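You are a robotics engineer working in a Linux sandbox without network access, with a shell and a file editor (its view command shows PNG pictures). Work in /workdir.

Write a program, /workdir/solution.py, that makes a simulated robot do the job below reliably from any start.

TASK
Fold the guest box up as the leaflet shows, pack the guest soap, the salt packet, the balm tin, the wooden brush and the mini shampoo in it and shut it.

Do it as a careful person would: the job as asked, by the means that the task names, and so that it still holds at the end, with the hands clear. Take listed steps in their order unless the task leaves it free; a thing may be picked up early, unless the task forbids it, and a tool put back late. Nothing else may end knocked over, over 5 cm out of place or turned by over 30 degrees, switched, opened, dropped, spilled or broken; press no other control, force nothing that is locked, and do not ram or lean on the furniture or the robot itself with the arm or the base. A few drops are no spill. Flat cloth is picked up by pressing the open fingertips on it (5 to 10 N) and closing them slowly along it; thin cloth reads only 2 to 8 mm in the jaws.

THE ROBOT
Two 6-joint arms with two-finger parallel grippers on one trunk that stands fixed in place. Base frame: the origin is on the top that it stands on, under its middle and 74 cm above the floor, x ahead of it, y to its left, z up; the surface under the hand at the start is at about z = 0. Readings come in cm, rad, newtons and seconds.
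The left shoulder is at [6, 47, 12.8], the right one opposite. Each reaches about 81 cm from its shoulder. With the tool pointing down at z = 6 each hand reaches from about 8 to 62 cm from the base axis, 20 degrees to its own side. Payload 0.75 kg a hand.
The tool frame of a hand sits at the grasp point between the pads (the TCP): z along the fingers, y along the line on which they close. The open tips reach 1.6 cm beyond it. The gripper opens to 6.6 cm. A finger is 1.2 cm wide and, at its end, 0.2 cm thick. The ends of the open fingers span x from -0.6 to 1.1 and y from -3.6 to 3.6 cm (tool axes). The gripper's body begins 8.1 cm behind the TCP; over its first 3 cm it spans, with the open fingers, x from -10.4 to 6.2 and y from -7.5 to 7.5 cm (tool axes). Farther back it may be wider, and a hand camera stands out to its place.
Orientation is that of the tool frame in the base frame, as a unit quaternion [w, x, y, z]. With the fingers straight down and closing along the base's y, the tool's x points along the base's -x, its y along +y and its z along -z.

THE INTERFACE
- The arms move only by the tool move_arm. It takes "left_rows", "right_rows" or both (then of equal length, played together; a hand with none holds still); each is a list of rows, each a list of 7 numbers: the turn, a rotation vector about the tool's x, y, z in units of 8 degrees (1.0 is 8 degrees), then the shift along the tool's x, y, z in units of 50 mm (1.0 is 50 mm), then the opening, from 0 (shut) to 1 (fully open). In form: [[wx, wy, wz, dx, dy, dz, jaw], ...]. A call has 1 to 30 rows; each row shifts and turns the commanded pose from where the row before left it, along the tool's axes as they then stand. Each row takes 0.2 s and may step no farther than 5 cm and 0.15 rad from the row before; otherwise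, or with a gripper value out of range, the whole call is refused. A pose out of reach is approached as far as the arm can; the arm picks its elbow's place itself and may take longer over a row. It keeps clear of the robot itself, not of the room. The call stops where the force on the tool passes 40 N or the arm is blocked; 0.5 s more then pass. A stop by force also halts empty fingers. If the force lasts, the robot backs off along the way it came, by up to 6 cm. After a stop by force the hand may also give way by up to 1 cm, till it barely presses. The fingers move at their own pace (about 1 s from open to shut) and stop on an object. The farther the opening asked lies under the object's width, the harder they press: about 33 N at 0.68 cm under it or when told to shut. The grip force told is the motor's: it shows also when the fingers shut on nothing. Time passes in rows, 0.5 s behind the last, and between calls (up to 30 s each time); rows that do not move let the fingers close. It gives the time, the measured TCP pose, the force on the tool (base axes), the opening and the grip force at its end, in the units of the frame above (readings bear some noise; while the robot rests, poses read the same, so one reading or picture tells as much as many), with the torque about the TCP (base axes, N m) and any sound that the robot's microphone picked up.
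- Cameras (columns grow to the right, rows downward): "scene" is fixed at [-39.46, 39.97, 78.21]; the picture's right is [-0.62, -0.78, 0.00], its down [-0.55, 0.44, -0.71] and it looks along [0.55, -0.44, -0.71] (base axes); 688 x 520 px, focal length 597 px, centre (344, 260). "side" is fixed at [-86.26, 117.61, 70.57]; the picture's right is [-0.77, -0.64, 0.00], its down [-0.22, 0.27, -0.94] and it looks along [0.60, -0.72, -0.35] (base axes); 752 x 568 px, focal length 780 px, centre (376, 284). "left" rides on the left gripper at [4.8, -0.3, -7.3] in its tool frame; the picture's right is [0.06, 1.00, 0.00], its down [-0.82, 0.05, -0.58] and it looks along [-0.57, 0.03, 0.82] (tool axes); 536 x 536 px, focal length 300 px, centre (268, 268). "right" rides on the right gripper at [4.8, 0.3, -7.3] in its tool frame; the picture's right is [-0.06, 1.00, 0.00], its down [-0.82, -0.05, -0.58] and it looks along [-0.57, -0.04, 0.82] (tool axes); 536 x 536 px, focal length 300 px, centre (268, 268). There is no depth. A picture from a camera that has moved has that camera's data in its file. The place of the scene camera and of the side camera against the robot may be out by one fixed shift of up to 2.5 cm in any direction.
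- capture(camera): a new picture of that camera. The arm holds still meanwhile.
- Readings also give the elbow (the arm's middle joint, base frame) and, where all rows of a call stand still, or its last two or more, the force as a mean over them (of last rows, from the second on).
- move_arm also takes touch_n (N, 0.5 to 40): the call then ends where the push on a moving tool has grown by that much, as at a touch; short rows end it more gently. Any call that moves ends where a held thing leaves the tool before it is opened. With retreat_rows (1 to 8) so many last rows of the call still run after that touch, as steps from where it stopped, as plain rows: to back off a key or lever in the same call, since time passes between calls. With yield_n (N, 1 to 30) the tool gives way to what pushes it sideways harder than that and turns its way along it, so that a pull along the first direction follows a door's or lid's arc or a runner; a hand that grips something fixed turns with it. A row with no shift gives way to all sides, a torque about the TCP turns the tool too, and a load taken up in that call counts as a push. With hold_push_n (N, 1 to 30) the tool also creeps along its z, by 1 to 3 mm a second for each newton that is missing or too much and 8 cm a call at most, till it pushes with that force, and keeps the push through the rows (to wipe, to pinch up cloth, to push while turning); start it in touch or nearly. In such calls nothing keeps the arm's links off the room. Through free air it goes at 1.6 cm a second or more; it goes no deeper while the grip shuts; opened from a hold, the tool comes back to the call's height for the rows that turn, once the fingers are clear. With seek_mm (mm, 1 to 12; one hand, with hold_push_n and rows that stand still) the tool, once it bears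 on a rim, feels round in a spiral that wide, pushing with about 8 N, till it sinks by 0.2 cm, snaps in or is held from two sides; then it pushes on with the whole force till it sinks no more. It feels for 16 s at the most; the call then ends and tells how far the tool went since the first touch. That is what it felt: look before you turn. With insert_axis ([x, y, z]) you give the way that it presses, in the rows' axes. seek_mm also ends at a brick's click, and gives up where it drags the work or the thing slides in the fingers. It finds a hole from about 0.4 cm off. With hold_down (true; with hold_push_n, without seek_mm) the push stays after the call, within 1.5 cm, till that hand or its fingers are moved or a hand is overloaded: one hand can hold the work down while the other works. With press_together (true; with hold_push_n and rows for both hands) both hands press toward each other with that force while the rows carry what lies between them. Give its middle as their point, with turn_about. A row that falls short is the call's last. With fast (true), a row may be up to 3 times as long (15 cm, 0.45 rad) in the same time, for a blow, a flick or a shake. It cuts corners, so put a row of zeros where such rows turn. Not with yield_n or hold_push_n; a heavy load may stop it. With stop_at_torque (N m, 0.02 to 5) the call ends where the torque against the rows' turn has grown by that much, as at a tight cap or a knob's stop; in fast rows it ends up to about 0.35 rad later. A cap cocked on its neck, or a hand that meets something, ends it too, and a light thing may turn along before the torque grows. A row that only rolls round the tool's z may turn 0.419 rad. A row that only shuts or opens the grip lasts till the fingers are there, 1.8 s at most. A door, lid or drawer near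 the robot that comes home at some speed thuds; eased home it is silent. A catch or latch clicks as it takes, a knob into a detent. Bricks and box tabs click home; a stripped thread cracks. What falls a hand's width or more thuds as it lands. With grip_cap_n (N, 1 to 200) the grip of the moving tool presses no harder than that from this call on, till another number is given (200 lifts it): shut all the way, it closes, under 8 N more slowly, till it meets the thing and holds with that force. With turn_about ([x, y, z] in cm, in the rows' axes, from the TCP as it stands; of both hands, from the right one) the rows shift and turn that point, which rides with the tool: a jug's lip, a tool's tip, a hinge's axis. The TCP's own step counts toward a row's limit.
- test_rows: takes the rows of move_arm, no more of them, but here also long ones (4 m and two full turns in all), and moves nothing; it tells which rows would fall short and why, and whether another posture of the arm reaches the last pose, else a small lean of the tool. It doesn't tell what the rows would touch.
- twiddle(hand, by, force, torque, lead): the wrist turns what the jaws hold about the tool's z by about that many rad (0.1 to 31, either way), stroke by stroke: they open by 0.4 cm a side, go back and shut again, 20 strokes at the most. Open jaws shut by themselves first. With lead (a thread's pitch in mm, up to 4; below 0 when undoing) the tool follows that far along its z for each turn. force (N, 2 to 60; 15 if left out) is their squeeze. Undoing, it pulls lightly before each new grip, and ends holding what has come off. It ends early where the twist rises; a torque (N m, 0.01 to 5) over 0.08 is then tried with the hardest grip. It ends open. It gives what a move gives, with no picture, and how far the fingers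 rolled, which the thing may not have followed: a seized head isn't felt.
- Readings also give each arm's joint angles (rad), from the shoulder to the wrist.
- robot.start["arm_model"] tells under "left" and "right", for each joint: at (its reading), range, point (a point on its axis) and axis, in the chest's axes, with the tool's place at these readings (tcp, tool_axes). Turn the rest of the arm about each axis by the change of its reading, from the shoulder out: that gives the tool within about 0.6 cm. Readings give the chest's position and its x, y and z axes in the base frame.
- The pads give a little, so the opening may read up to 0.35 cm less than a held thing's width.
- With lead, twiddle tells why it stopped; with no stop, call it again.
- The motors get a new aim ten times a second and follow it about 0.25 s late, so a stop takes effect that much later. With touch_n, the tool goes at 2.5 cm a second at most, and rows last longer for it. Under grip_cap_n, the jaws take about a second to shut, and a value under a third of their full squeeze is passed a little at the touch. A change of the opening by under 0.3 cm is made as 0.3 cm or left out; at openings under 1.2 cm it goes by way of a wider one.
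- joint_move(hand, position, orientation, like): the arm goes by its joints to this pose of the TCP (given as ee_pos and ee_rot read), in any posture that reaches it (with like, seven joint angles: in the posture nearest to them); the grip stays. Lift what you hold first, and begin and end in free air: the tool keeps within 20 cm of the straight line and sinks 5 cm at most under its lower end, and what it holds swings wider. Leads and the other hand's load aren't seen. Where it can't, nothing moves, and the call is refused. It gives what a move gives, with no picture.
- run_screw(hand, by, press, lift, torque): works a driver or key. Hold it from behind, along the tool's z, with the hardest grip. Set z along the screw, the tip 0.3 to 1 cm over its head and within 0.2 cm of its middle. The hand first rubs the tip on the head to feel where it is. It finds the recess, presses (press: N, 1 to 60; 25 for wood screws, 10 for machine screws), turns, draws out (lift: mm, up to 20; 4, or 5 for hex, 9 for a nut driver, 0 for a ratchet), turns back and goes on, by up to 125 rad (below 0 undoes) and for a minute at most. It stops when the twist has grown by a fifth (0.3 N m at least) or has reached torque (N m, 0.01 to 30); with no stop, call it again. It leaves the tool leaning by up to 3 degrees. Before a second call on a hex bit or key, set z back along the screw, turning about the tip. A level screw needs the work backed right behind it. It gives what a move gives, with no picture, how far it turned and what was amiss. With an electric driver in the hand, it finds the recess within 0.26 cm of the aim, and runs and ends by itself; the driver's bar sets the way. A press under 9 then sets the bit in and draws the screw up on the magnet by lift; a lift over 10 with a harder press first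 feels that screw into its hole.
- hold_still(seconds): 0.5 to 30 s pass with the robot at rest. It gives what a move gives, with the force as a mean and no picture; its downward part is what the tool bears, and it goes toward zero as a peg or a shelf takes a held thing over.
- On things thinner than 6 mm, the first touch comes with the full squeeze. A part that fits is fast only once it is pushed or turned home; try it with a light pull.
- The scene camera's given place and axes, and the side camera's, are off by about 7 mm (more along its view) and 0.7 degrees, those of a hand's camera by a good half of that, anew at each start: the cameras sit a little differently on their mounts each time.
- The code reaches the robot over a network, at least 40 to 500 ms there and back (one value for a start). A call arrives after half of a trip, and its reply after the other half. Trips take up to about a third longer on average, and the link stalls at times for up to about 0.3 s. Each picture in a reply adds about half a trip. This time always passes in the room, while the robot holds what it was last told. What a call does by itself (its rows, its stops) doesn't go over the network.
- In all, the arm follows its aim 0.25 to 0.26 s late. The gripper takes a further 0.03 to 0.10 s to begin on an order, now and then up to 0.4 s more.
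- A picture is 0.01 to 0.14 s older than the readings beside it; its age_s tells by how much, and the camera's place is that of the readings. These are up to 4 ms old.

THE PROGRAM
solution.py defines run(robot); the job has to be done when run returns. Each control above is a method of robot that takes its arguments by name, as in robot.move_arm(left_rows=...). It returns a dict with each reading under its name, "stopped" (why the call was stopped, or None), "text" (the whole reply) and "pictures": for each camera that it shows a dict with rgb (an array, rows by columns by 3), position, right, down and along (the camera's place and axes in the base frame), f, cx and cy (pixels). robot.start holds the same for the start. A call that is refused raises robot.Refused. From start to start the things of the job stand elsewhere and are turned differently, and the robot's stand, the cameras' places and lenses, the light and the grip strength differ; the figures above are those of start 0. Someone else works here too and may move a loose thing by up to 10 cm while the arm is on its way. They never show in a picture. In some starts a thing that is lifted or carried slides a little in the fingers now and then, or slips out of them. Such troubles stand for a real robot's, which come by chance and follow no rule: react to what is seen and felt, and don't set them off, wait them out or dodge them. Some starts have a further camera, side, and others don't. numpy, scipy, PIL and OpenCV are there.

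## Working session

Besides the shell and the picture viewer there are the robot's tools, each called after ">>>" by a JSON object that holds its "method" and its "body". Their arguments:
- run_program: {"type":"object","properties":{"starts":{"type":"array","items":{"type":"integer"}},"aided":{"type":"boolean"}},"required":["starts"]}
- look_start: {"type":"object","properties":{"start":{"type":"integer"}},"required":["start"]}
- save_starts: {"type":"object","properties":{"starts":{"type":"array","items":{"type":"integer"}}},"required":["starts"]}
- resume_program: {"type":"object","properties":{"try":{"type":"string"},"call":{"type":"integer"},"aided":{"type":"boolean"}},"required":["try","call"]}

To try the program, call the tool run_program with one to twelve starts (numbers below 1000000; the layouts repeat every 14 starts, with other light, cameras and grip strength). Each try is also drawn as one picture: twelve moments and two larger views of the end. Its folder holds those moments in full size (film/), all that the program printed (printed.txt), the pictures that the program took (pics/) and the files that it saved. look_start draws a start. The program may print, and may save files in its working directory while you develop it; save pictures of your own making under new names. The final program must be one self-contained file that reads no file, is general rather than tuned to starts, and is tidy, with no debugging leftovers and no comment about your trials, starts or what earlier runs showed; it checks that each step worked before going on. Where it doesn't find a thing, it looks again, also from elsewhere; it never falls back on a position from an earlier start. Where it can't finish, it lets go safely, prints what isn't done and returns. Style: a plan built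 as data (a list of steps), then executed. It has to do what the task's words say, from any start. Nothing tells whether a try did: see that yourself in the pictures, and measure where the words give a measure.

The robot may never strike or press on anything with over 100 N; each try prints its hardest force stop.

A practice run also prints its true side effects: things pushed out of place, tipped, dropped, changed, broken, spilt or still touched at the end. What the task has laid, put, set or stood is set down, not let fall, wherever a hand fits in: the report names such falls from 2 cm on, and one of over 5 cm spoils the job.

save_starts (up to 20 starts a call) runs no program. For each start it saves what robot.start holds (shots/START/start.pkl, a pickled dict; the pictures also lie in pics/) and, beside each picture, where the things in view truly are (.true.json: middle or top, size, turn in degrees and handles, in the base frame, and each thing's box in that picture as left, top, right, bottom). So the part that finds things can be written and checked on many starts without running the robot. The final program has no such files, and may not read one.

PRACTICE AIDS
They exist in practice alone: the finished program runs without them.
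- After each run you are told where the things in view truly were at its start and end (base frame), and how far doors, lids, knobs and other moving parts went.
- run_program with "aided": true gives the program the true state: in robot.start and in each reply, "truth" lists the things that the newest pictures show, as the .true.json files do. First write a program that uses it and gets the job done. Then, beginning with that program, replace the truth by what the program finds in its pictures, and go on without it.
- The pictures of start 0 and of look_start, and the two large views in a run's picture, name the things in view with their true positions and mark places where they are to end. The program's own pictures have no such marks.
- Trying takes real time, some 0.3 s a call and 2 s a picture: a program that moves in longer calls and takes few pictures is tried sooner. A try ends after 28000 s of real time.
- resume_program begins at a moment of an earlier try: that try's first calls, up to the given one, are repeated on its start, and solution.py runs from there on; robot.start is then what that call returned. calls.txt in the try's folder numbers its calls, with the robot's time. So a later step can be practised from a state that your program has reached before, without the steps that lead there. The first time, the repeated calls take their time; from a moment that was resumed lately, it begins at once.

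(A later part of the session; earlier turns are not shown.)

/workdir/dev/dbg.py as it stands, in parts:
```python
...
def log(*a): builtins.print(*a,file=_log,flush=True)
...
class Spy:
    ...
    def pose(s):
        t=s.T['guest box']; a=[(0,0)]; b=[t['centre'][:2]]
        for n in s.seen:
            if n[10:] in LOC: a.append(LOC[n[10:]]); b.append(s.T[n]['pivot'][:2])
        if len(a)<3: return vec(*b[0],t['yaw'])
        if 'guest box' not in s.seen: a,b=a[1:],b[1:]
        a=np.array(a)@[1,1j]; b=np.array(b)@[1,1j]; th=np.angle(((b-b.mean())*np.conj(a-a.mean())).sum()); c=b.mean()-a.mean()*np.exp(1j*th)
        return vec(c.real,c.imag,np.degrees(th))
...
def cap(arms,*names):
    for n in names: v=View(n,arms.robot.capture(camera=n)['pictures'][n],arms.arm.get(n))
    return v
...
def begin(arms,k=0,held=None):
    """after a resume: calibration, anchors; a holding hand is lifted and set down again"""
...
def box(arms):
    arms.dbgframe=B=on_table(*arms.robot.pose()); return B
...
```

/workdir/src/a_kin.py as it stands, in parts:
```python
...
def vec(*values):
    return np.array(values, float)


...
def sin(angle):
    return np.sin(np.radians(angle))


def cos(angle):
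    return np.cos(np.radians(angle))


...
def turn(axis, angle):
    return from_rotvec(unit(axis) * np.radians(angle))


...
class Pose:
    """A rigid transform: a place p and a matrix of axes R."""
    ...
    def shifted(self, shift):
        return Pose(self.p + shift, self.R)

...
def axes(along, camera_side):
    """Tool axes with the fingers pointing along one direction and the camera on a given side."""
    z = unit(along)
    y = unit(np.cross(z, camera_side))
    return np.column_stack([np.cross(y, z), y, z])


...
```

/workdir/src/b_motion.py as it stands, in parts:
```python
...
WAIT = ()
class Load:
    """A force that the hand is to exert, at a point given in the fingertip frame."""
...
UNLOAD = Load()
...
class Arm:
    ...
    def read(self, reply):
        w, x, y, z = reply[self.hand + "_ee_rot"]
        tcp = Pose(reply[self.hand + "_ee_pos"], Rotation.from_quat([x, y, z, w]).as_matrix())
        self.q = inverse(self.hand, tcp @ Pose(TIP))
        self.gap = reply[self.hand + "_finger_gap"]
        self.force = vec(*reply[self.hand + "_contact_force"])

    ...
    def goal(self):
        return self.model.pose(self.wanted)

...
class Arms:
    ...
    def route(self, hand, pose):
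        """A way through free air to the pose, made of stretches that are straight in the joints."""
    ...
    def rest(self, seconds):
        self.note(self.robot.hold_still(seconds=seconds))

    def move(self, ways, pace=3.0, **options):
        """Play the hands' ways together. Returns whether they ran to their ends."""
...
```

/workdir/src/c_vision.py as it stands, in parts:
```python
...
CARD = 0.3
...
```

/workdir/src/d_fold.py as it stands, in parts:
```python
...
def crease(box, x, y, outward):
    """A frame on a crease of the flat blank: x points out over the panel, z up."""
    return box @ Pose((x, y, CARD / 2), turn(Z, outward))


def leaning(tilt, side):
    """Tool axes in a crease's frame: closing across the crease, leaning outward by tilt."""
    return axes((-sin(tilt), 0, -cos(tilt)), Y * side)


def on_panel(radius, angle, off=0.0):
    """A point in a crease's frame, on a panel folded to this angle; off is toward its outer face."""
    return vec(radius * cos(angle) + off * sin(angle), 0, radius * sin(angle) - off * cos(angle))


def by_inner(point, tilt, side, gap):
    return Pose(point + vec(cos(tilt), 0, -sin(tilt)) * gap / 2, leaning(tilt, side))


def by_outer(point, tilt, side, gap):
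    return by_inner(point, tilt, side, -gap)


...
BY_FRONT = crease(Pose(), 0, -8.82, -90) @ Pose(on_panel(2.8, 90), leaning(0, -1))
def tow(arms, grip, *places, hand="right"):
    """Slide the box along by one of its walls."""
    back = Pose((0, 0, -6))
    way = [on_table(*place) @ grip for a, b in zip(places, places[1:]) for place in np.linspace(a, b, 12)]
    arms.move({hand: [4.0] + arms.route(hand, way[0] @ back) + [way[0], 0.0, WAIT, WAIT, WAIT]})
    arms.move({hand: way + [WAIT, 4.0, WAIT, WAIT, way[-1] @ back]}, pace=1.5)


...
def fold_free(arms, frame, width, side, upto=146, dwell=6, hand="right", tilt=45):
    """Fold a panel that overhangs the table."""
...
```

>>> {"method": "resume_program", "body": {"try": "067_start0", "call": 244, "aided": true}}

```text
start 0: the program ran to its end; ended at 840 s after 33 calls; force stops 0; side effects: none; picture: runs/068_start0/film.png
truly, at the start (base frame, cm): guest box middle [6.9, -17.6, 0.2], turned -6.0 degrees; guest soap middle [36.8, -44.6, 1.1], turned 117.0 degrees; guest box inside top [6.9, -17.5, 0.3], turned -6.0 degrees; salt packet middle [38.5, 27.4, 1.1], turned -124.0 degrees; balm tin middle [25.6, -33.0, 1.0], turned 54.0 degrees; wooden brush middle [4.0, 30.7, 1.1], turned 99.0 degrees; mini shampoo middle [23.2, 28.4, 1.1], turned -113.0 degrees; guest box leaflet middle [38.9, -0.6, 13.3], turned -77.0 degrees; guest box right lid wing middle [20.5, 4.6, 0.2], turned to 0.0 degrees (shut 90.0, open 0.0); guest box right side middle [19.2, -18.9, 0.2], turned to 0.0 degrees (shut 90.0, open 0.0); guest box right front ear middle [18.0, -30.6, 0.2], turned to -0.0 degrees (shut 90.0, open 0.0); guest box right back ear middle [20.3, -7.2, 0.2], turned to 0.0 degrees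 (shut 90.0, open 0.0); guest box lid flap middle [10.3, 16.2, 0.2], turned to 0.0 degrees (shut 90.0, open 0.0); guest box lid middle [9.2, 5.4, 0.2], turned to 0.0 degrees (shut 90.0, open 0.0); pocket tissue pack middle [54.0, 37.0, 5.3], turned -98.0 degrees; guest box front wall middle [5.7, -29.4, 0.2], turned to -0.0 degrees (shut 90.0, open 0.0)
truly, at the end (base frame, cm): guest box middle [17.0, -21.9, 0.2], turned 93.0 degrees; guest soap middle [20.2, -26.3, 1.4], turned -87.0 degrees; guest box inside top [16.8, -21.9, 0.3], turned 93.0 degrees; salt packet middle [20.8, -17.6, 1.4], turned -89.0 degrees; balm tin middle [14.1, -27.7, 1.3], turned -87.0 degrees; wooden brush middle [11.0, -21.3, 1.4], turned 93.0 degrees; mini shampoo middle [15.7, -18.0, 1.4], turned -88.0 degrees; guest box lid flap middle [-14.4, -23.4, 2.3], turned to 98.9 degrees (shut 90.0, open 0.0); guest box lid middle [-6.2, -23.0, 0.2], turned to -0.7 degrees (shut 90.0, open 0.0); guest box right lid wing middle [-6.9, -13.6, 2.2], turned to 84.9 degrees (shut 90.0, open 0.0); guest box left lid wing middle [-6.1, -32.3, 2.2], turned to 88.5 degrees (shut 90.0, open 0.0); guest box back wall middle [5.1, -22.5, 0.2], turned to 0.5 degrees (shut 90.0, open 0.0); guest box left back ear middle [8.4, -29.1, 2.8], turned to 89.0 degrees (shut 90.0, open 0.0); guest box right side middle [16.5, -12.2, 2.8], turned to 89.3 degrees (shut 90.0, open 0.0); guest box left side middle [17.4, -31.6, 2.8], turned to 89.7 degrees (shut 90.0, open 0.0); guest box wall top middle [25.8, -21.5, 5.5], turned to 87.2 degrees (shut 90.0, open 0.0)
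truly, parts that move: guest box right lid wing turns from 90 (shut) to 0 (open) degrees: 0 at the start, 0 to 144.7 on the way, 84.9 at the end; guest box right side turns from 90 (shut) to 0 (open) degrees: 0 at the start, 0 to 89.5 on the way, 89.3 at the end; guest box right front ear turns from 90 (shut) to 0 (open) degrees: -0 at the start, -0 to -0 on the way, -0 at the end; guest box right back ear turns from 90 (shut) to 0 (open) degrees: 0 at the start, 0 to 89.1 on the way, 89 at the end; guest box lid flap turns from 90 (shut) to 0 (open) degrees: 0 at the start, 0 to 166.1 on the way, 98.9 at the end; guest box lid turns from 90 (shut) to 0 (open) degrees: 0 at the start, -1.3 to 2.5 on the way, -0.7 at the end; guest box front wall turns from 90 (shut) to 0 (open) degrees: -0 at the start, -0 to 89.6 on the way, 89.5 at the end; guest box wall top turns from 90 (shut) to 0 (open) degrees: 90 at the start, 87.2 to 90 on the way, 87.2 at the end
```

```bash
/workdir/dev/lg
```

```text
runs/068_start0/
#3 cap scene | 11.3 -23.1 89 LLW=85 L=-1 LF=81 RLW=85
#6 cap scene | 16.1 -21.0 91
#7 769s r at 9.6 23.0 2.9 err -0.0 0.0 -0.1 F 2 2 5 gap 0.17 34 | 16.1 -21.1 91 LLW=85 LF=81 RLW=81
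#8 772s r at 6.9 22.8 1.8 err 0.0 -0.2 -0.0 F -1 -1 3 gap 0.17 33 | 16.3 -21.6 89 LLW=85 LF=81 RLW=143
#9 774s r at 4.9 23.2 1.6 err 0.1 0.2 0.1 F -1 0 1 gap 3.65 0 | 16.4 -22.2 94 LLW=85 LF=81 RLW=101
#10 776s r at 4.7 23.0 1.4 err -0.1 0.0 -0.1 F 1 1 1 gap 3.65 0 | 16.5 -22.3 95 LLW=85 LF=81 RLW=90
#11 cap scene | 16.5 -22.3 95 LLW=85 LF=81 RLW=90
#13 786s r at 6.6 23.0 3.2 err -0.0 0.0 -0.0 F -3 -2 -0 gap 3.63 0 | 16.5 -22.4 95 LLW=85 LF=81 RLW=85
#14 788s r at 7.9 23.1 9.2 err -0.1 0.1 0.1 F 0 0 -2 gap 6.59 0 | 16.5 -22.4 95 LLW=85 LF=81 RLW=85
#15 cap scene | 16.5 -22.4 95 LLW=85 LF=81 RLW=85
#16 794s r at -9.4 23.0 3.1 err 0.0 -0.0 0.0 F 1 -0 6 gap 0.17 33 | 16.5 -22.4 95 LLW=85 LF=81 RLW=85
#17 797s r at -6.7 23.1 1.9 err 0.2 0.1 0.1 F -2 -1 3 gap 0.17 33 | 16.5 -22.4 95 LLW=143 L=-1 LF=81 RLW=85
#18 800s r at -4.8 23.0 1.5 err -0.0 0.0 0.0 F -0 -0 4 gap 3.61 1 | 16.5 -22.2 94 LLW=146 LF=81 RLW=85
#19 801s r at -4.8 23.0 1.5 err 0.0 0.0 -0.0 F 1 0 6 gap 3.57 0 | 16.5 -22.2 94 LLW=148 LF=81 RLW=85
#20 cap scene | 16.5 -22.2 94 LLW=148 LF=81 RLW=85
#22 811s r at -6.7 22.9 3.1 err -0.1 -0.1 -0.1 F 3 1 -2 gap 3.57 0 | 16.6 -22.0 93 LLW=88 LF=81 RLW=85
#23 813s r at -8.1 23.0 9.2 err -0.1 0.0 0.0 F -0 1 -2 gap 6.57 0 | 16.6 -22.0 93 LLW=88 LF=81 RLW=85
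#24 cap scene | 16.6 -22.0 93 LLW=88 LF=81 RLW=85
#25 820s r at 0.0 32.3 2.9 err 0.0 0.1 -0.1 F 1 1 4 gap 0.17 33 | 16.6 -22.0 93 LLW=88 LF=81 RLW=85
#26 823s r at -0.1 29.5 1.8 err -0.1 0.0 0.0 F 1 2 2 gap 0.17 33 | 16.6 -21.9 93 LLW=88 LF=143 RLW=85
#27 826s r at 0.1 27.7 1.7 err 0.1 0.3 0.2 F -0 1 3 gap 3.59 1 | 16.9 -21.9 93 LLW=88 L=-1 LF=144 RLW=85
#28 828s r at 0.0 27.3 1.1 err 0.0 0.1 0.2 F 1 -1 5 gap 3.55 0 | 16.9 -21.9 93 LLW=88 L=-1 LF=164 RLW=85
#29 cap scene | 16.9 -21.9 93 LLW=88 L=-1 LF=164 RLW=85
#31 838s r at -0.1 29.3 3.2 err -0.1 0.1 -0.0 F -3 -1 -0 gap 3.55 0 | 17.0 -21.9 93 LLW=88 LF=102 RLW=85
#32 840s r at -0.0 30.6 9.2 err -0.0 0.0 0.0 F -0 0 -2 gap 6.55 0 | 17.0 -21.9 93 LLW=88 LF=99 RLW=85
#33 cap scene | 17.0 -21.9 93 LLW=88 LF=99 RLW=85
```

```bash
cd /workdir && cat > dev/closing.py <<'EOF'
def closing(arms,spy):
    B=box(arms)
    g=B@Pose((5.0,-8.82,3.6),axes(-Z*cos(48)-X*sin(48),X))
    arms.move({'left':[4.0]+arms.route('left',g.shifted(7*Z))+[g,0.0,WAIT,WAIT]})
    h='right'; F=crease(B,-1,9.15,90); side=1
    def at(th,tilt=None,gap=6.5,d=2.2):
        tilt=np.clip(125-th,-10,50) if tilt is None else tilt
        back=min(th*0.8 if th<50 else th-10,90)
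        tip=on_panel(5.33,back)+on_panel(17.44,th,0.15)-on_panel(d,max(th,90-tilt))
        return F@by_outer(tip,tilt,side,gap),gap
    arms.move({h:[6.5]+arms.route(h,F@by_outer(vec(24,0,9),10,side,6.5))+[F@by_outer(vec(24,0,-1),30,side,6.5),at(0)]})
    for a,b in ((0,40),(40,90),(90,110),(110,120),(120,130),(130,145)):
        arms.move({h:[at(th) for th in range(a+5,b+1,5)]})
    cap(arms,'scene')
    arms.move({'left':[2.5,WAIT,WAIT,g@Pose(-12*Z)]})
    arms.move({h:[at(th) for th in range(150,161,5)]})
    for th in (164,168,172,176,179,181):
        arms.move({h:[at(th-2),at(th)]})
    arms.move({h:[Load(-10*Z),WAIT]})
    cap(arms,'scene')
    arms.rest(5)
    arms.move({h:[UNLOAD,arms[h].goal.shifted(Z)]})
    arms.move({h:[arms[h].goal.shifted(10*Z)]})
    arms.rest(10)
    cap(arms,'scene')
EOF
cat dev/closing.py - <<'EOF' | dev/mk.sh
def experiment(arms,spy):
    begin(arms,0); closing(arms,spy)
EOF
```

```text
(no output)
```

>>> {"method": "resume_program", "body": {"try": "068_start0", "call": 277, "aided": true}}

```text
start 0: the program ran to its end; ended at 894 s after 27 calls; force stops 0; side effects: none; picture: runs/069_start0/film.png
truly, at the start (base frame, cm): guest box middle [6.9, -17.6, 0.2], turned -6.0 degrees; guest soap middle [36.8, -44.6, 1.1], turned 117.0 degrees; guest box inside top [6.9, -17.5, 0.3], turned -6.0 degrees; salt packet middle [38.5, 27.4, 1.1], turned -124.0 degrees; balm tin middle [25.6, -33.0, 1.0], turned 54.0 degrees; wooden brush middle [4.0, 30.7, 1.1], turned 99.0 degrees; mini shampoo middle [23.2, 28.4, 1.1], turned -113.0 degrees; guest box leaflet middle [38.9, -0.6, 13.3], turned -77.0 degrees; guest box right lid wing middle [20.5, 4.6, 0.2], turned to 0.0 degrees (shut 90.0, open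 0.0); guest box right side middle [19.2, -18.9, 0.2], turned to 0.0 degrees (shut 90.0, open 0.0); guest box right front ear middle [18.0, -30.6, 0.2], turned to -0.0 degrees (shut 90.0, open 0.0); guest box right back ear middle [20.3, -7.2, 0.2], turned to 0.0 degrees (shut 90.0, open 0.0); guest box lid flap middle [10.3, 16.2, 0.2], turned to 0.0 degrees (shut 90.0, open 0.0); guest box lid middle [9.2, 5.4, 0.2], turned to 0.0 degrees (shut 90.0, open 0.0); pocket tissue pack middle [54.0, 37.0, 5.3], turned -98.0 degrees; guest box front wall middle [5.7, -29.4, 0.2], turned to -0.0 degrees (shut 90.0, open 0.0)
truly, at the end (base frame, cm): guest box middle [16.9, -21.7, 0.2], turned 97.0 degrees; guest soap middle [20.4, -25.8, 1.4], turned -83.0 degrees; salt packet middle [20.4, -17.0, 1.4], turned -85.0 degrees; balm tin middle [14.5, -27.6, 1.3], turned -82.0 degrees; wooden brush middle [10.9, -21.5, 1.4], turned 97.0 degrees; mini shampoo middle [15.4, -17.8, 1.4], turned -84.0 degrees; guest box lid flap middle [21.4, -21.1, 14.5], turned to 98.6 degrees (shut 90.0, open 0.0); guest box wall top middle [25.7, -20.6, 5.5], turned to 86.3 degrees (shut 90.0, open 0.0); guest box right lid wing middle [14.1, -12.6, 9.6], turned to 87.2 degrees (shut 90.0, open 0.0); guest box lid middle [13.7, -22.1, 10.9], turned to 58.6 degrees (shut 90.0, open 0.0); guest box leaflet middle [38.9, -0.9, 13.3], turned -77.0 degrees; guest box inner wall middle [25.3, -20.6, 2.9], turned to 92.9 degrees (shut 90.0, open 0.0); guest box front wall middle [26.0, -20.6, 2.8], turned to 89.5 degrees (shut 90.0, open 0.0); guest box right side middle [15.7, -12.1, 2.8], turned to 89.4 degrees (shut 90.0, open 0.0); guest box left lid wing middle [16.4, -31.0, 9.6], turned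 to 88.4 degrees (shut 90.0, open 0.0); guest box left side middle [18.1, -31.3, 2.8], turned to 89.7 degrees (shut 90.0, open 0.0)
truly, parts that move: guest box right lid wing turns from 90 (shut) to 0 (open) degrees: 0 at the start, 0 to 143.1 on the way, 87.2 at the end; guest box right side turns from 90 (shut) to 0 (open) degrees: 0 at the start, 0 to 89.4 on the way, 89.4 at the end; guest box right front ear turns from 90 (shut) to 0 (open) degrees: -0 at the start, -0 to -0 on the way, -0 at the end; guest box right back ear turns from 90 (shut) to 0 (open) degrees: 0 at the start, 0 to 90 on the way, 89.1 at the end; guest box lid flap turns from 90 (shut) to 0 (open) degrees: 0 at the start, 0 to 166.1 on the way, 98.6 at the end; guest box lid turns from 90 (shut) to 0 (open) degrees: 0 at the start, -1.1 to 91.1 on the way, 58.6 at the end; guest box front wall turns from 90 (shut) to 0 (open) degrees: -0 at the start, -0 to 89.6 on the way, 89.5 at the end; guest box left lid wing turns from 90 (shut) to 0 (open) degrees: 85.2 at the start, 85 to 148.1 on the way, 88.4 at the end
```

```bash
/workdir/dev/lg
```

```text
runs/069_start0/
#3 cap scene | 17.0 -21.9 93 LLW=88 LF=99 RLW=85
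#4 849s l at 5.1 -8.6 3.2 err 0.1 0.2 -0.4 F -1 0 6 gap 0.86 33 | 16.9 -21.9 93 LLW=88 LF=99 RLW=85
#5 852s r at -0.9 28.3 1.0 err 0.1 0.1 -0.0 F -1 -1 1 gap 6.55 0 | 16.9 -21.9 93 LLW=88 LF=99 RLW=85
#6 855s r at -1.0 23.4 15.0 err -0.0 0.1 -0.2 F 2 2 -1 gap 6.57 1 | 16.9 -21.9 93 LLW=88 L=14 LF=99 RLW=85
#7 857s r at -1.0 7.8 22.4 err -0.0 0.2 -0.1 F 2 2 2 gap 6.57 0 | 16.9 -21.9 93 LLW=88 L=11 LF=99 RLW=85
#8 859s r at -1.0 1.1 20.7 err 0.0 0.2 -0.0 F -2 1 -2 gap 6.57 1 | 16.9 -21.9 93 LLW=88 L=19 LF=99 RLW=85
#9 860s r at -1.0 -1.4 19.1 err 0.0 0.2 0.1 F -2 1 -1 gap 6.57 0 | 16.9 -21.9 93 LLW=88 L=29 LF=99 RLW=85
#10 861s r at -1.0 -3.7 17.0 err -0.0 0.1 0.0 F -2 2 -1 gap 6.57 0 | 16.9 -21.9 93 LLW=88 L=39 LF=99 RLW=85
#11 862s r at -1.0 -6.4 13.6 err -0.0 0.0 -0.2 F 0 0 3 gap 6.57 0 | 16.9 -21.9 93 LLW=88 L=55 LF=99 RLW=87
#12 cap scene | 16.9 -21.9 93 LLW=88 L=55 LF=99 RLW=87
#13 866s l at 13.9 -8.7 11.4 err -0.0 0.1 -0.2 F -3 -1 -1 gap 2.55 0 | 16.9 -21.7 97 LLW=88 L=55 LF=99 RLW=87
#14 867s r at -1.0 -8.2 10.2 err 0.0 0.1 -0.0 F 1 1 2 gap 6.57 0 | 16.9 -21.7 97 LLW=88 L=69 LF=99 RLW=87
#15 868s r at -1.0 -8.6 9.2 err -0.0 0.1 -0.1 F 1 -0 2 gap 6.57 0 | 16.9 -21.7 97 LLW=88 L=73 LF=99 RLW=88
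#16 869s r at -1.0 -8.9 8.2 err 0.0 0.1 -0.0 F 1 0 1 gap 6.57 0 | 16.9 -21.7 97 LLW=88 L=77 LF=99 RLW=88
#17 870s r at -1.0 -9.1 7.1 err -0.0 -0.0 -0.1 F 0 0 3 gap 6.57 0 | 16.9 -21.7 97 LLW=88 L=81 LF=99 RLW=88
#18 871s r at -1.0 -9.3 6.0 err -0.0 -0.1 -0.1 F 0 -0 2 gap 6.57 1 | 16.9 -21.7 97 LLW=88 L=86 LF=99 RLW=88
#19 872s r at -1.0 -9.3 5.2 err -0.0 -0.0 -0.1 F 1 -1 2 gap 6.55 0 | 16.9 -21.7 97 LLW=88 L=89 LF=99 RLW=88
#20 873s r at -1.1 -9.3 4.7 err -0.1 0.0 -0.1 F 1 -1 2 gap 6.57 0 | 16.9 -21.7 97 LLW=88 L=90 LF=99 RLW=88
#21 874s r at -1.1 -9.2 4.6 err -0.1 0.0 -0.2 F 2 -1 2 gap 6.55 0 | 16.9 -21.7 97 LLW=88 L=91 LF=99 RLW=88
#22 cap scene | 16.9 -21.7 97 BW=90 LLW=88 L=91 LF=99 RLW=88
#24 881s r at -1.1 -9.4 5.8 err -0.1 -0.1 0.0 F -0 0 -2 gap 6.57 0 | 16.9 -21.7 97 BW=89 LLW=88 L=88 LF=99 RLW=88
#25 883s r at -1.1 -9.4 15.7 err -0.1 -0.1 -0.1 F -1 -0 -1 gap 6.55 0 | 16.9 -21.7 97 LLW=88 L=59 LF=99 RLW=87
#27 cap scene | 16.9 -21.7 97 LLW=88 L=59 LF=99 RLW=87
```

```bash
cd /workdir && cat > dev/over.py <<'EOF'
def overfold(arms, frame, width, side, now, upto, hand='right', dwell=6):
    radius = width - 1.4
    def pinch(angle):
        return frame @ Pose(on_panel(radius, angle), leaning(90 - angle, side))
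    def tip(angle, gap=0.8):
        return frame @ by_outer(on_panel(radius, angle, CARD / 2), -50, side, gap), gap
    arms.move({hand: [3.0] + arms.route(hand, pinch(now).shifted(7 * Z)) + [pinch(now) @ Pose(-3*Z), pinch(now), 0.0, WAIT, WAIT]})
    arms.move({hand: [pinch(angle) for angle in np.linspace(now, 142, 16)]})
    arms.move({hand: [(*tip(152), Load(-9 * Z)), tip(upto), WAIT]})
    cap(arms,'scene')
    arms.rest(dwell)
    arms.move({hand: [(*tip(148), UNLOAD)] + [pinch(angle) for angle in np.linspace(135, 90, 9)] + [3.0, WAIT, WAIT, pinch(90).shifted(7 * Z)]})
STEADY=Pose((5.0,-8.82,3.6),axes(-Z*cos(48)-X*sin(48),X))
EOF
cat dev/over.py - <<'EOF' | dev/mk.sh
def experiment(arms,spy):
    begin(arms,0); arms.quiet=1
    fold_free(arms,crease(box(arms),-9.2,27,180),4.48,1,upto=110,dwell=2)
    cap(arms,'scene')
    fold_free(arms,crease(box(arms),-4,31.77,90),4.43,1,upto=95,dwell=3)
    cap(arms,'scene')
    tow(arms,BY_FRONT,spy.pose(),vec(11,-23,90))
    cap(arms,'scene')
    fold_free(arms,crease(box(arms),9.2,27,0),4.48,-1,upto=110,dwell=2)
    cap(arms,'scene')
    tow(arms,BY_FRONT,spy.pose(),vec(15,-19,90))
    cap(arms,'scene'); arms.quiet=0
    overfold(arms,crease(box(arms),9.2,22,0),4.48,-1,62,157)
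    cap(arms,'scene')
    overfold(arms,crease(box(arms),-9.2,22,180),4.48,1,62,157)
    cap(arms,'scene')
EOF
```

```text
(no output)
```

>>> {"method": "resume_program", "body": {"try": "067_start0", "call": 223, "aided": true}}

```text
start 0: the program ran to its end; ended at 755 s after 28 calls; force stops 0; side effects: none; picture: runs/070_start0/film.png
truly, at the start (base frame, cm): guest box middle [6.9, -17.6, 0.2], turned -6.0 degrees; guest soap middle [36.8, -44.6, 1.1], turned 117.0 degrees; guest box inside top [6.9, -17.5, 0.3], turned -6.0 degrees; salt packet middle [38.5, 27.4, 1.1], turned -124.0 degrees; balm tin middle [25.6, -33.0, 1.0], turned 54.0 degrees; wooden brush middle [4.0, 30.7, 1.1], turned 99.0 degrees; mini shampoo middle [23.2, 28.4, 1.1], turned -113.0 degrees; guest box leaflet middle [38.9, -0.6, 13.3], turned -77.0 degrees; guest box right lid wing middle [20.5, 4.6, 0.2], turned to 0.0 degrees (shut 90.0, open 0.0); guest box right side middle [19.2, -18.9, 0.2], turned to 0.0 degrees (shut 90.0, open 0.0); guest box right front ear middle [18.0, -30.6, 0.2], turned to -0.0 degrees (shut 90.0, open 0.0); guest box right back ear middle [20.3, -7.2, 0.2], turned to 0.0 degrees (shut 90.0, open 0.0); guest box lid flap middle [10.3, 16.2, 0.2], turned to 0.0 degrees (shut 90.0, open 0.0); guest box lid middle [9.2, 5.4, 0.2], turned to 0.0 degrees (shut 90.0, open 0.0); pocket tissue pack middle [54.0, 37.0, 5.3], turned -98.0 degrees; guest box front wall middle [5.7, -29.4, 0.2], turned to -0.0 degrees (shut 90.0, open 0.0)
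truly, at the end (base frame, cm): guest box middle [15.1, -19.1, 0.2], turned 91.0 degrees; guest soap middle [18.3, -23.7, 1.4], turned -89.0 degrees; guest box inside top [14.9, -19.1, 0.3], turned 91.0 degrees; salt packet middle [19.2, -14.6, 1.4], turned -91.0 degrees; balm tin middle [12.1, -24.8, 1.3], turned -89.0 degrees; wooden brush middle [9.1, -18.3, 1.4], turned 91.0 degrees; mini shampoo middle [14.0, -15.1, 1.4], turned -90.0 degrees; guest box wall top middle [23.9, -19.0, 5.5], turned to 87.0 degrees (shut 90.0, open 0.0); guest box inner wall middle [23.6, -19.0, 2.9], turned to 92.2 degrees (shut 90.0, open 0.0); guest box front wall middle [24.3, -19.0, 2.8], turned to 89.5 degrees (shut 90.0, open 0.0); guest box right side middle [14.9, -9.4, 2.8], turned to 89.4 degrees (shut 90.0, open 0.0); guest box left side middle [15.2, -28.8, 2.8], turned to 89.8 degrees (shut 90.0, open 0.0); guest box right back ear middle [6.1, -12.5, 2.8], turned to 89.0 degrees (shut 90.0, open 0.0); guest box left back ear middle [6.3, -25.9, 2.8], turned to 89.1 degrees (shut 90.0, open 0.0); guest box leaflet middle [38.8, -0.9, 13.3], turned -77.0 degrees; guest box back wall middle [3.3, -19.3, 0.2], turned to 0.0 degrees (shut 90.0, open 0.0)
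truly, parts that move: guest box right lid wing turns from 90 (shut) to 0 (open) degrees: 0 at the start, 0 to 99.3 on the way, 54.6 at the end; guest box right side turns from 90 (shut) to 0 (open) degrees: 0 at the start, 0 to 89.5 on the way, 89.4 at the end; guest box right front ear turns from 90 (shut) to 0 (open) degrees: -0 at the start, -0 to -0 on the way, -0 at the end; guest box right back ear turns from 90 (shut) to 0 (open) degrees: 0 at the start, 0 to 89.1 on the way, 89 at the end; guest box lid flap turns from 90 (shut) to 0 (open) degrees: 0 at the start, 0 to 87.4 on the way, 48.1 at the end; guest box lid turns from 90 (shut) to 0 (open) degrees: 0 at the start, -1.7 to 1.7 on the way, -0.1 at the end; guest box front wall turns from 90 (shut) to 0 (open) degrees: -0 at the start, -0 to 89.6 on the way, 89.5 at the end; guest box wall top turns from 90 (shut) to 0 (open) degrees: 90 at the start, 87 to 90 on the way, 87 at the end
```

```bash
/workdir/dev/lg
```

```text
runs/070_start0/
#3 cap scene | 12.7 -15.0 89
#9 cap scene | 12.7 -15.1 89 LLW=60 L=-1
#15 cap scene | 12.8 -15.1 89 LLW=60 LF=48
#19 cap scene | 11.2 -22.7 90
#25 cap scene | 11.2 -22.8 90 LLW=60 LF=48 RLW=55
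#28 cap scene | 15.1 -19.1 91
FAIL the right hand has no free way to [-7.1 -8.7  9.9]
```

```bash
cd /workdir && cat dev/over.py - <<'EOF' | dev/mk.sh
def experiment(arms,spy):
    begin(arms,0)
    overfold(arms,crease(box(arms),-9.2,22,180),4.48,1,64,157)
    cap(arms,'scene'); arms.quiet=1
    tow(arms,BY_FRONT,spy.pose(),vec(12.5,-23,90))
    cap(arms,'scene'); arms.quiet=0
    overfold(arms,crease(box(arms),9.2,21,0),4.48,-1,62,157)
    cap(arms,'scene')
EOF
```

```text
(no output)
```

>>> {"method": "resume_program", "body": {"try": "070_start0", "call": 251, "aided": true}}

```text
start 0: the program ran to its end; ended at 762 s after 4 calls; force stops 0; side effects: none; picture: runs/071_start0/film.png
truly, at the start (base frame, cm): guest box middle [6.9, -17.6, 0.2], turned -6.0 degrees; guest soap middle [36.8, -44.6, 1.1], turned 117.0 degrees; guest box inside top [6.9, -17.5, 0.3], turned -6.0 degrees; salt packet middle [38.5, 27.4, 1.1], turned -124.0 degrees; balm tin middle [25.6, -33.0, 1.0], turned 54.0 degrees; wooden brush middle [4.0, 30.7, 1.1], turned 99.0 degrees; mini shampoo middle [23.2, 28.4, 1.1], turned -113.0 degrees; guest box leaflet middle [38.9, -0.6, 13.3], turned -77.0 degrees; guest box right lid wing middle [20.5, 4.6, 0.2], turned to 0.0 degrees (shut 90.0, open 0.0); guest box right side middle [19.2, -18.9, 0.2], turned to 0.0 degrees (shut 90.0, open 0.0); guest box right front ear middle [18.0, -30.6, 0.2], turned to -0.0 degrees (shut 90.0, open 0.0); guest box right back ear middle [20.3, -7.2, 0.2], turned to 0.0 degrees (shut 90.0, open 0.0); guest box lid flap middle [10.3, 16.2, 0.2], turned to 0.0 degrees (shut 90.0, open 0.0); guest box lid middle [9.2, 5.4, 0.2], turned to 0.0 degrees (shut 90.0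, open 0.0); pocket tissue pack middle [54.0, 37.0, 5.3], turned -98.0 degrees; guest box front wall middle [5.7, -29.4, 0.2], turned to -0.0 degrees (shut 90.0, open 0.0)
truly, at the end (base frame, cm): guest box middle [15.1, -19.1, 0.2], turned 91.0 degrees; guest soap middle [18.3, -23.7, 1.4], turned -89.0 degrees; guest box inside top [14.9, -19.1, 0.3], turned 91.0 degrees; salt packet middle [19.2, -14.6, 1.4], turned -91.0 degrees; balm tin middle [12.1, -24.8, 1.3], turned -89.0 degrees; wooden brush middle [9.1, -18.3, 1.4], turned 91.0 degrees; mini shampoo middle [14.0, -15.1, 1.4], turned -90.0 degrees; guest box left lid wing middle [-8.2, -29.7, 2.0], turned to 59.9 degrees (shut 90.0, open 0.0); guest box lid middle [-8.0, -19.4, 0.2], turned to -0.0 degrees (shut 90.0, open 0.0); guest box left back ear middle [6.3, -25.9, 2.8], turned to 89.1 degrees (shut 90.0, open 0.0); guest box lid flap middle [-18.2, -19.6, 1.8], turned to 48.1 degrees (shut 90.0, open 0.0); guest box back wall middle [3.3, -19.3, 0.2], turned to 0.0 degrees (shut 90.0, open 0.0); guest box left side middle [15.2, -28.8, 2.8], turned to 89.8 degrees (shut 90.0, open 0.0); guest box right lid wing middle [-8.5, -9.0, 1.8], turned to 54.5 degrees (shut 90.0, open 0.0); guest box right back ear middle [6.1, -12.5, 2.8], turned to 89.0 degrees (shut 90.0, open 0.0); guest box right side middle [14.9, -9.4, 2.8], turned to 89.4 degrees (shut 90.0, open 0.0)
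truly, parts that move: guest box right lid wing turns from 90 (shut) to 0 (open) degrees: 0 at the start, 0 to 99.3 on the way, 54.5 at the end; guest box right side turns from 90 (shut) to 0 (open) degrees: 0 at the start, 0 to 89.4 on the way, 89.4 at the end; guest box right front ear turns from 90 (shut) to 0 (open) degrees: -0 at the start, -0 to -0 on the way, -0 at the end; guest box right back ear turns from 90 (shut) to 0 (open) degrees: 0 at the start, 0 to 89.1 on the way, 89 at the end; guest box lid flap turns from 90 (shut) to 0 (open) degrees: 0 at the start, 0 to 87.4 on the way, 48.1 at the end; guest box lid turns from 90 (shut) to 0 (open) degrees: 0 at the start, -1.7 to 1.7 on the way, -0 at the end; guest box front wall turns from 90 (shut) to 0 (open) degrees: -0 at the start, -0 to 89.6 on the way, 89.5 at the end; guest box left side turns from 90 (shut) to 0 (open) degrees: 89.8 at the start, 89.8 to 89.8 on the way, 89.8 at the end
```

```bash
/workdir/dev/lg
```

```text
runs/071_start0/
#3 cap scene | 15.1 -19.1 91
   !! ["right hand out of reach, approached as far as the arm can: row 20 (row 20: the arm would meet the robot's body; short by 0.7 cm and 0.0 rad)"]
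#4 762s r at -11.5 22.1 4.9 err 0.0 0.0 0.0 F -1 0 3 gap 3.04 0 | 15.1 -19.1 91 LLW=60 LF=48 RLW=54
FAIL stopped
```

```bash
cd /workdir && sed -i 's/leaning(90 - angle, side))/leaning(min(15, 90 - angle), side))/; s/pinch(now) @ Pose(-3\*Z), //' dev/over.py && cat dev/over.py - <<'EOF' | dev/mk.sh
def experiment(arms,spy):
    begin(arms,0)
    overfold(arms,crease(box(arms),-9.2,21,180),4.48,1,60,157)
    cap(arms,'scene'); arms.quiet=1
    tow(arms,BY_FRONT,spy.pose(),vec(12.5,-23,90))
    cap(arms,'scene')
    fold_free(arms,crease(box(arms),9.2,27,0),4.48,-1,upto=110,dwell=2)
    cap(arms,'scene'); arms.quiet=0
    overfold(arms,crease(box(arms),9.2,21,0),4.48,-1,60,157)
    cap(arms,'scene')
EOF
```

```text
(no output)
```

>>> {"method": "resume_program", "body": {"try": "070_start0", "call": 238, "aided": true}}

```text
start 0: the program ran to its end; ended at 783 s after 26 calls; force stops 0; side effects: none; picture: runs/072_start0/film.png
truly, at the start (base frame, cm): guest box middle [6.9, -17.6, 0.2], turned -6.0 degrees; guest soap middle [36.8, -44.6, 1.1], turned 117.0 degrees; guest box inside top [6.9, -17.5, 0.3], turned -6.0 degrees; salt packet middle [38.5, 27.4, 1.1], turned -124.0 degrees; balm tin middle [25.6, -33.0, 1.0], turned 54.0 degrees; wooden brush middle [4.0, 30.7, 1.1], turned 99.0 degrees; mini shampoo middle [23.2, 28.4, 1.1], turned -113.0 degrees; guest box leaflet middle [38.9, -0.6, 13.3], turned -77.0 degrees; guest box right lid wing middle [20.5, 4.6, 0.2], turned to 0.0 degrees (shut 90.0, open 0.0); guest box right side middle [19.2, -18.9, 0.2], turned to 0.0 degrees (shut 90.0, open 0.0); guest box right front ear middle [18.0, -30.6, 0.2], turned to -0.0 degrees (shut 90.0, open 0.0); guest box right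 back ear middle [20.3, -7.2, 0.2], turned to 0.0 degrees (shut 90.0, open 0.0); guest box lid flap middle [10.3, 16.2, 0.2], turned to 0.0 degrees (shut 90.0, open 0.0); guest box lid middle [9.2, 5.4, 0.2], turned to 0.0 degrees (shut 90.0, open 0.0); pocket tissue pack middle [54.0, 37.0, 5.3], turned -98.0 degrees; guest box front wall middle [5.7, -29.4, 0.2], turned to -0.0 degrees (shut 90.0, open 0.0)
truly, at the end (base frame, cm): guest box middle [13.0, -23.3, 0.2], turned 90.0 degrees; guest soap middle [16.0, -27.9, 1.4], turned -90.0 degrees; salt packet middle [17.1, -18.8, 1.4], turned -92.0 degrees; balm tin middle [9.9, -28.9, 1.3], turned -90.0 degrees; wooden brush middle [7.0, -22.4, 1.4], turned 90.0 degrees; mini shampoo middle [11.9, -19.2, 1.4], turned -92.0 degrees; guest box right lid wing middle [-10.4, -13.7, 2.2], turned to 84.4 degrees (shut 90.0, open 0.0); guest box lid middle [-10.1, -23.1, 0.2], turned to -0.1 degrees (shut 90.0, open 0.0); guest box right back ear middle [4.2, -16.5, 2.8], turned to 89.0 degrees (shut 90.0, open 0.0); guest box back wall middle [1.2, -23.2, 0.2], turned to 0.0 degrees (shut 90.0, open 0.0); guest box lid flap middle [-20.2, -23.0, 1.8], turned to 48.1 degrees (shut 90.0, open 0.0); guest box left lid wing middle [-10.5, -32.2, 2.2], turned to 93.1 degrees (shut 90.0, open 0.0); guest box left back ear middle [4.1, -29.9, 2.8], turned to 89.0 degrees (shut 90.0, open 0.0); guest box right side middle [13.1, -13.6, 2.8], turned to 89.4 degrees (shut 90.0, open 0.0); guest box left side middle [12.9, -32.9, 2.8], turned to 89.7 degrees (shut 90.0, open 0.0); guest box wall top middle [21.8, -23.3, 5.5], turned to 88.7 degrees (shut 90.0, open 0.0)
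truly, parts that move: guest box right lid wing turns from 90 (shut) to 0 (open) degrees: 0 at the start, 0 to 157.1 on the way, 84.4 at the end; guest box right side turns from 90 (shut) to 0 (open) degrees: 0 at the start, 0 to 89.4 on the way, 89.4 at the end; guest box right front ear turns from 90 (shut) to 0 (open) degrees: -0 at the start, -0 to -0 on the way, -0 at the end; guest box right back ear turns from 90 (shut) to 0 (open) degrees: 0 at the start, 0 to 89.1 on the way, 89 at the end; guest box lid flap turns from 90 (shut) to 0 (open) degrees: 0 at the start, 0 to 87.4 on the way, 48.1 at the end; guest box lid turns from 90 (shut) to 0 (open) degrees: 0 at the start, -1.4 to 1.7 on the way, -0.1 at the end; guest box front wall turns from 90 (shut) to 0 (open) degrees: -0 at the start, -0 to 89.5 on the way, 89.5 at the end; guest box left side turns from 90 (shut) to 0 (open) degrees: 89.8 at the start, 89.7 to 89.8 on the way, 89.7 at the end
```

```bash
/workdir/dev/lg
```

```text
runs/072_start0/
#3 cap scene | 12.8 -15.1 89 LLW=60 LF=48
#4 711s r at -10.7 20.9 2.9 err 0.1 -0.1 0.1 F 3 -0 8 gap 0.34 33 | 12.8 -15.1 89 LLW=64 LF=48
#5 715s r at -6.6 21.1 2.2 err 0.1 0.1 0.1 F -1 -1 4 gap 0.17 33 | 12.7 -15.1 89 LLW=140 L=-1 LF=48
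#6 716s r at -6.0 21.1 1.2 err 0.2 0.1 0.0 F -2 0 5 gap 0.82 2 | 12.7 -15.1 89 LLW=156 LF=48
#7 cap scene | 12.7 -15.1 89 LLW=156 LF=48
#9 728s r at -9.1 20.9 10.1 err 0.1 -0.1 -0.1 F 1 -0 -2 gap 2.96 0 | 12.7 -15.1 89 LLW=93 LF=48
#10 cap scene | 12.7 -15.1 89 LLW=93 LF=48
#13 cap scene | 12.7 -22.5 89
#19 cap scene | 12.8 -22.6 90 BW=1 LLW=93 L=-1 LF=48 RLW=60
#20 766s r at 10.6 21.0 2.7 err -0.1 0.0 -0.1 F -1 -1 13 gap 0.36 33 | 12.8 -22.6 90 LLW=93 L=-1 LF=48 RLW=63
#21 770s r at 6.7 20.9 1.9 err -0.1 -0.1 -0.1 F 0 0 2 gap 0.19 33 | 12.9 -23.1 89 LLW=93 LF=48 RLW=141
#22 771s r at 6.1 21.0 1.1 err -0.0 -0.0 -0.1 F 1 3 5 gap 0.84 2 | 12.9 -23.1 89 LLW=93 LF=48 RLW=153
#23 cap scene | 12.9 -23.1 89 LLW=93 LF=48 RLW=154
#25 783s r at 9.1 21.0 10.3 err -0.1 -0.0 0.1 F -1 -0 -2 gap 2.96 0 | 13.0 -23.3 90 LLW=93 LF=48 RLW=84
#26 cap scene | 13.0 -23.3 90 LLW=93 LF=48 RLW=84
```

```bash
cd /workdir && cat > dev/closing.py <<'EOF'
def raise_lid(arms,spy):
    B=box(arms)
    g=B@STEADY
    arms.move({'left':[4.0]+arms.route('left',g.shifted(7*Z))+[g,0.0,WAIT,WAIT]})
    h='right'; F=crease(B,-1,9.15,90); side=1
    def at(th,gap=6.5,d=2.2):
        tilt=np.clip(125-th,-10,50)
        back=min(th*0.8 if th<50 else th-10,90)
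        tip=on_panel(5.33,back)+on_panel(17.44,th,0.15)-on_panel(d,max(th,90-tilt))
        return F@by_outer(tip,tilt,side,gap)
    arms.move({h:[6.5]+arms.route(h,F@by_outer(vec(24,0,9),10,side,6.5))+[F@by_outer(vec(26,0,3),30,side,6.5),at(0)@Pose(-3*Z),at(0)]})
    for a,b in ((0,90),(90,120),(120,135),(135,150)):
        arms.move({h:[at(th) for th in range(a+5,b+1,5)]})
    cap(arms,'scene')
    arms.move({'left':[2.5,WAIT,WAIT,g@Pose(-12*Z)]})
    arms.move({h:[at(th) for th in range(155,166,5)]})
    arms.rest(5)
    arms.move({h:[at(th) for th in range(160,124,-5)]+[at(125).shifted(7*Z)]})
    cap(arms,'scene')
def tuck(arms,spy,lean=38):
    B=box(arms)
    stop=crease(B,0,9.15,90)@Pose((0.45,0,3.5),leaning(30,1))
    arms.move({'right':[0.0]+arms.route('right',stop@Pose(-9*Z))+[stop,WAIT]})
    F=crease(B,1,9.15,90)@Pose(5.33*Z); h='left'
    def at(th,s,d,gap=6.5):
        tip=on_panel(17.29+s,th,-d)
        slope=th+np.degrees(np.arcsin((d+0.2)/gap))
        R=leaning(180-slope,-1)
        P=by_inner(tip,180-slope,-1,gap)
        return F@Pose(P.p,R@turn(Y,-lean))@Pose(0.5*X)
    log(F.R.T@at(150,3.5,2).R)
    arms.move({h:[6.5]+arms.route(h,at(150,3.5,2).shifted(9*Z))+[at(150,3.5,2)]})
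    for s in (2,1,0,-0.4):
        arms.move({h:[at(150,s+0.5,2),at(150,s,2+0.15*(2-s)),WAIT]})
    cap(arms,'scene')
    for th in (156,162,167,170):
        arms.move({h:[at(th-2,-0.4,2.35),at(th,-0.4,2.35),WAIT]})
    arms.move({h:[at(170,0.5,2.35),at(171,0.7,1.5),WAIT]})
    cap(arms,'scene')
    arms.move({h:[at(174,0.7,0.8),at(177,0.7,0.0),WAIT]})
    arms.move({h:[at(180,0.7,-0.2),at(181,0.7,-0.4),WAIT]})
    arms.rest(5)
    arms.move({h:[arms[h].goal.shifted(10*Z)]})
    cap(arms,'scene')
    arms.move({'right':[stop@Pose(-9*Z)]})
    arms.rest(20)
    cap(arms,'scene')
EOF
cat dev/over.py dev/closing.py - <<'EOF' | dev/mk.sh
def experiment(arms,spy):
    begin(arms,0); raise_lid(arms,spy); tuck(arms,spy)
EOF
```

```text
(no output)
```

>>> {"method": "resume_program", "body": {"try": "072_start0", "call": 264, "aided": true}}

```text
start 0: the program ran to its end; ended at 825 s after 16 calls; force stops 0; side effects: guest box lid is still touched; picture: runs/073_start0/film.png
truly, at the start (base frame, cm): guest box middle [6.9, -17.6, 0.2], turned -6.0 degrees; guest soap middle [36.8, -44.6, 1.1], turned 117.0 degrees; guest box inside top [6.9, -17.5, 0.3], turned -6.0 degrees; salt packet middle [38.5, 27.4, 1.1], turned -124.0 degrees; balm tin middle [25.6, -33.0, 1.0], turned 54.0 degrees; wooden brush middle [4.0, 30.7, 1.1], turned 99.0 degrees; mini shampoo middle [23.2, 28.4, 1.1], turned -113.0 degrees; guest box leaflet middle [38.9, -0.6, 13.3], turned -77.0 degrees; guest box right lid wing middle [20.5, 4.6, 0.2], turned to 0.0 degrees (shut 90.0, open 0.0); guest box right side middle [19.2, -18.9, 0.2], turned to 0.0 degrees (shut 90.0, open 0.0); guest box right front ear middle [18.0, -30.6, 0.2], turned to -0.0 degrees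 (shut 90.0, open 0.0); guest box right back ear middle [20.3, -7.2, 0.2], turned to 0.0 degrees (shut 90.0, open 0.0); guest box lid flap middle [10.3, 16.2, 0.2], turned to 0.0 degrees (shut 90.0, open 0.0); guest box lid middle [9.2, 5.4, 0.2], turned to 0.0 degrees (shut 90.0, open 0.0); pocket tissue pack middle [54.0, 37.0, 5.3], turned -98.0 degrees; guest box front wall middle [5.7, -29.4, 0.2], turned to -0.0 degrees (shut 90.0, open 0.0)
truly, at the end (base frame, cm): guest box middle [13.9, -23.3, 0.2], turned 96.0 degrees; guest soap middle [17.4, -27.5, 1.4], turned -84.0 degrees; guest box inside top [13.7, -23.3, 0.3], turned 96.0 degrees; salt packet middle [17.6, -18.4, 1.4], turned -86.0 degrees; balm tin middle [11.3, -29.2, 1.3], turned -83.0 degrees; wooden brush middle [7.8, -23.0, 1.4], turned 96.0 degrees; mini shampoo middle [12.3, -19.3, 1.4], turned -85.0 degrees; guest box back wall middle [2.3, -24.5, 1.0], turned to 18.3 degrees (shut 90.0, open 0.0); guest box right back ear middle [4.3, -17.5, 2.9], turned to 88.6 degrees (shut 90.0, open 0.0); guest box left back ear middle [5.8, -30.9, 2.8], turned to 89.8 degrees (shut 90.0, open 0.0); guest box lid middle [-6.5, -25.5, 7.8], turned to 24.9 degrees (shut 90.0, open 0.0); guest box right lid wing middle [-6.3, -16.2, 9.5], turned to 89.5 degrees (shut 90.0, open 0.0); guest box left lid wing middle [-4.4, -34.4, 9.5], turned to 92.1 degrees (shut 90.0, open 0.0); guest box right side middle [12.9, -13.7, 2.8], turned to 89.0 degrees (shut 90.0, open 0.0); guest box left side middle [14.9, -32.9, 2.8], turned to 89.8 degrees (shut 90.0, open 0.0); guest box wall top middle [22.7, -22.4, 5.5], turned to 86.9 degrees (shut 90.0, open 0.0)
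truly, parts that move: guest box right lid wing turns from 90 (shut) to 0 (open) degrees: 0 at the start, 0 to 157.1 on the way, 89.5 at the end; guest box right side turns from 90 (shut) to 0 (open) degrees: 0 at the start, 0 to 89.8 on the way, 89 at the end; guest box right front ear turns from 90 (shut) to 0 (open) degrees: -0 at the start, -0 to 89.6 on the way, 89.6 at the end; guest box right back ear turns from 90 (shut) to 0 (open) degrees: 0 at the start, 0 to 90.1 on the way, 88.6 at the end; guest box lid flap turns from 90 (shut) to 0 (open) degrees: 0 at the start, -33.7 to 48.4 on the way, -2.8 at the end; guest box lid turns from 90 (shut) to 0 (open) degrees: 0 at the start, -1.9 to 73.8 on the way, 24.9 at the end; guest box front wall turns from 90 (shut) to 0 (open) degrees: -0 at the start, -0 to 89.5 on the way, 89.5 at the end; guest box left lid wing turns from 90 (shut) to 0 (open) degrees: 59.9 at the start, 59.9 to 158 on the way, 92.1 at the end
```

```bash
/workdir/dev/lg
```

```text
runs/073_start0/
#3 cap scene | 13.0 -23.3 90 LLW=93 LF=48 RLW=84
#4 792s l at 5.1 -8.6 3.2 err 0.1 0.2 -0.4 F 2 0 6 gap 0.86 33 | 12.9 -23.2 90 RLW=84
#5 798s r at -1.0 28.4 1.3 err -0.0 0.2 0.3 F 0 3 -1 gap 6.48 0 | 13.1 -23.3 90 LLW=93 L=-2 LF=48 RLW=84
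#6 803s r at -1.2 7.8 22.4 err -0.2 0.2 -0.1 F 2 2 1 gap 6.48 0 | 13.1 -23.3 90 LLW=93 L=11 LF=48 RLW=84
#7 805s r at -1.0 -1.3 19.0 err -0.0 0.2 -0.0 F -0 1 2 gap 6.5 1 | 13.1 -23.3 90 LLW=93 L=28 LF=48 RLW=84
#8 806s r at -1.0 -4.2 16.1 err -0.0 0.5 0.3 F -4 6 3 gap 6.55 3 | 13.3 -23.4 91 LLW=93 L=43 LF=42 RLW=85
#9 807s r at -1.0 -7.0 12.9 err -0.0 0.1 0.2 F 0 1 4 gap 6.5 1 | 13.9 -23.6 93 LLW=92 L=64 LF=-32 RLW=90
#10 cap scene | 13.9 -23.6 93 LLW=92 L=64 LF=-34 RLW=90
#11 810s l at 14.0 -8.9 11.3 err 0.1 -0.0 -0.3 F -3 -1 -1 gap 2.45 0 | 13.9 -23.3 96 LLW=92 L=64 LF=-5 RLW=90
#12 812s r at -0.9 -8.7 9.1 err 0.1 0.0 0.1 F 1 1 1 gap 6.48 0 | 13.9 -23.3 96 LLW=92 L=73 LF=-5 RLW=90
#14 820s r at -1.1 -2.7 25.0 err -0.1 0.0 -0.1 F -2 1 -2 gap 6.48 0 | 13.9 -23.3 96 LLW=92 L=44 LF=-3 RLW=90
#15 cap scene | 13.9 -23.3 96 LLW=92 L=40 LF=-3 RLW=90
#16 825s r at -0.2 9.5 3.6 err -0.2 -0.1 -0.1 F 0 0 1 gap 0.0 24 | 13.9 -23.3 96 BW=18 LLW=92 L=25 RLW=90
[[-0.11 -0.98 -0.14]
 [-0.79 -0.    0.62]
 [-0.61  0.18 -0.78]]
FAIL the left hand has no free way to [ 20.4 -21.2  22.3]
```

```bash
cd /workdir && python3 - <<'E'
s=open('dev/closing.py').read()
s=s.replace("((0,90),(90,120),(120,135),(135,150))","((0,90),(90,120))")
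s=s.replace("range(155,166,5)","range(125,171,5)").replace("range(160,124,-5)]+[at(125).shifted(7*Z)]","range(165,114,-5)]+[at(115).shifted(6*Z)]")
s=s.replace("arms.route('right',stop@Pose(-9*Z))+[stop,WAIT]","[B@Pose((0,15,24),B.R.T@arms['right'].goal.R),stop@Pose(-9*Z),stop,WAIT]")
s=s.replace("    log(F.R.T@at(150,3.5,2).R)\n","")
s=s.replace("arms.route(h,at(150,3.5,2).shifted(9*Z))+[at(150,3.5,2)]","arms.route(h,at(125,3.5,2).shifted(6*Z+14*Y))+[at(125,3.5,2).shifted(6*Z)]+[at(th,3.5,2) for th in range(125,151,5)]")
s=s.replace("lean=38","lean=35")
open('dev/closing.py','w').write(s)
E
cat dev/over.py dev/closing.py - <<'EOF' | dev/mk.sh
def experiment(arms,spy):
    begin(arms,0); arms.quiet=1; tow(arms,BY_FRONT,spy.pose(),vec(13,-17,90)); cap(arms,'scene'); arms.quiet=0; raise_lid(arms,spy); tuck(arms,spy)
EOF
```

```text
(no output)
```

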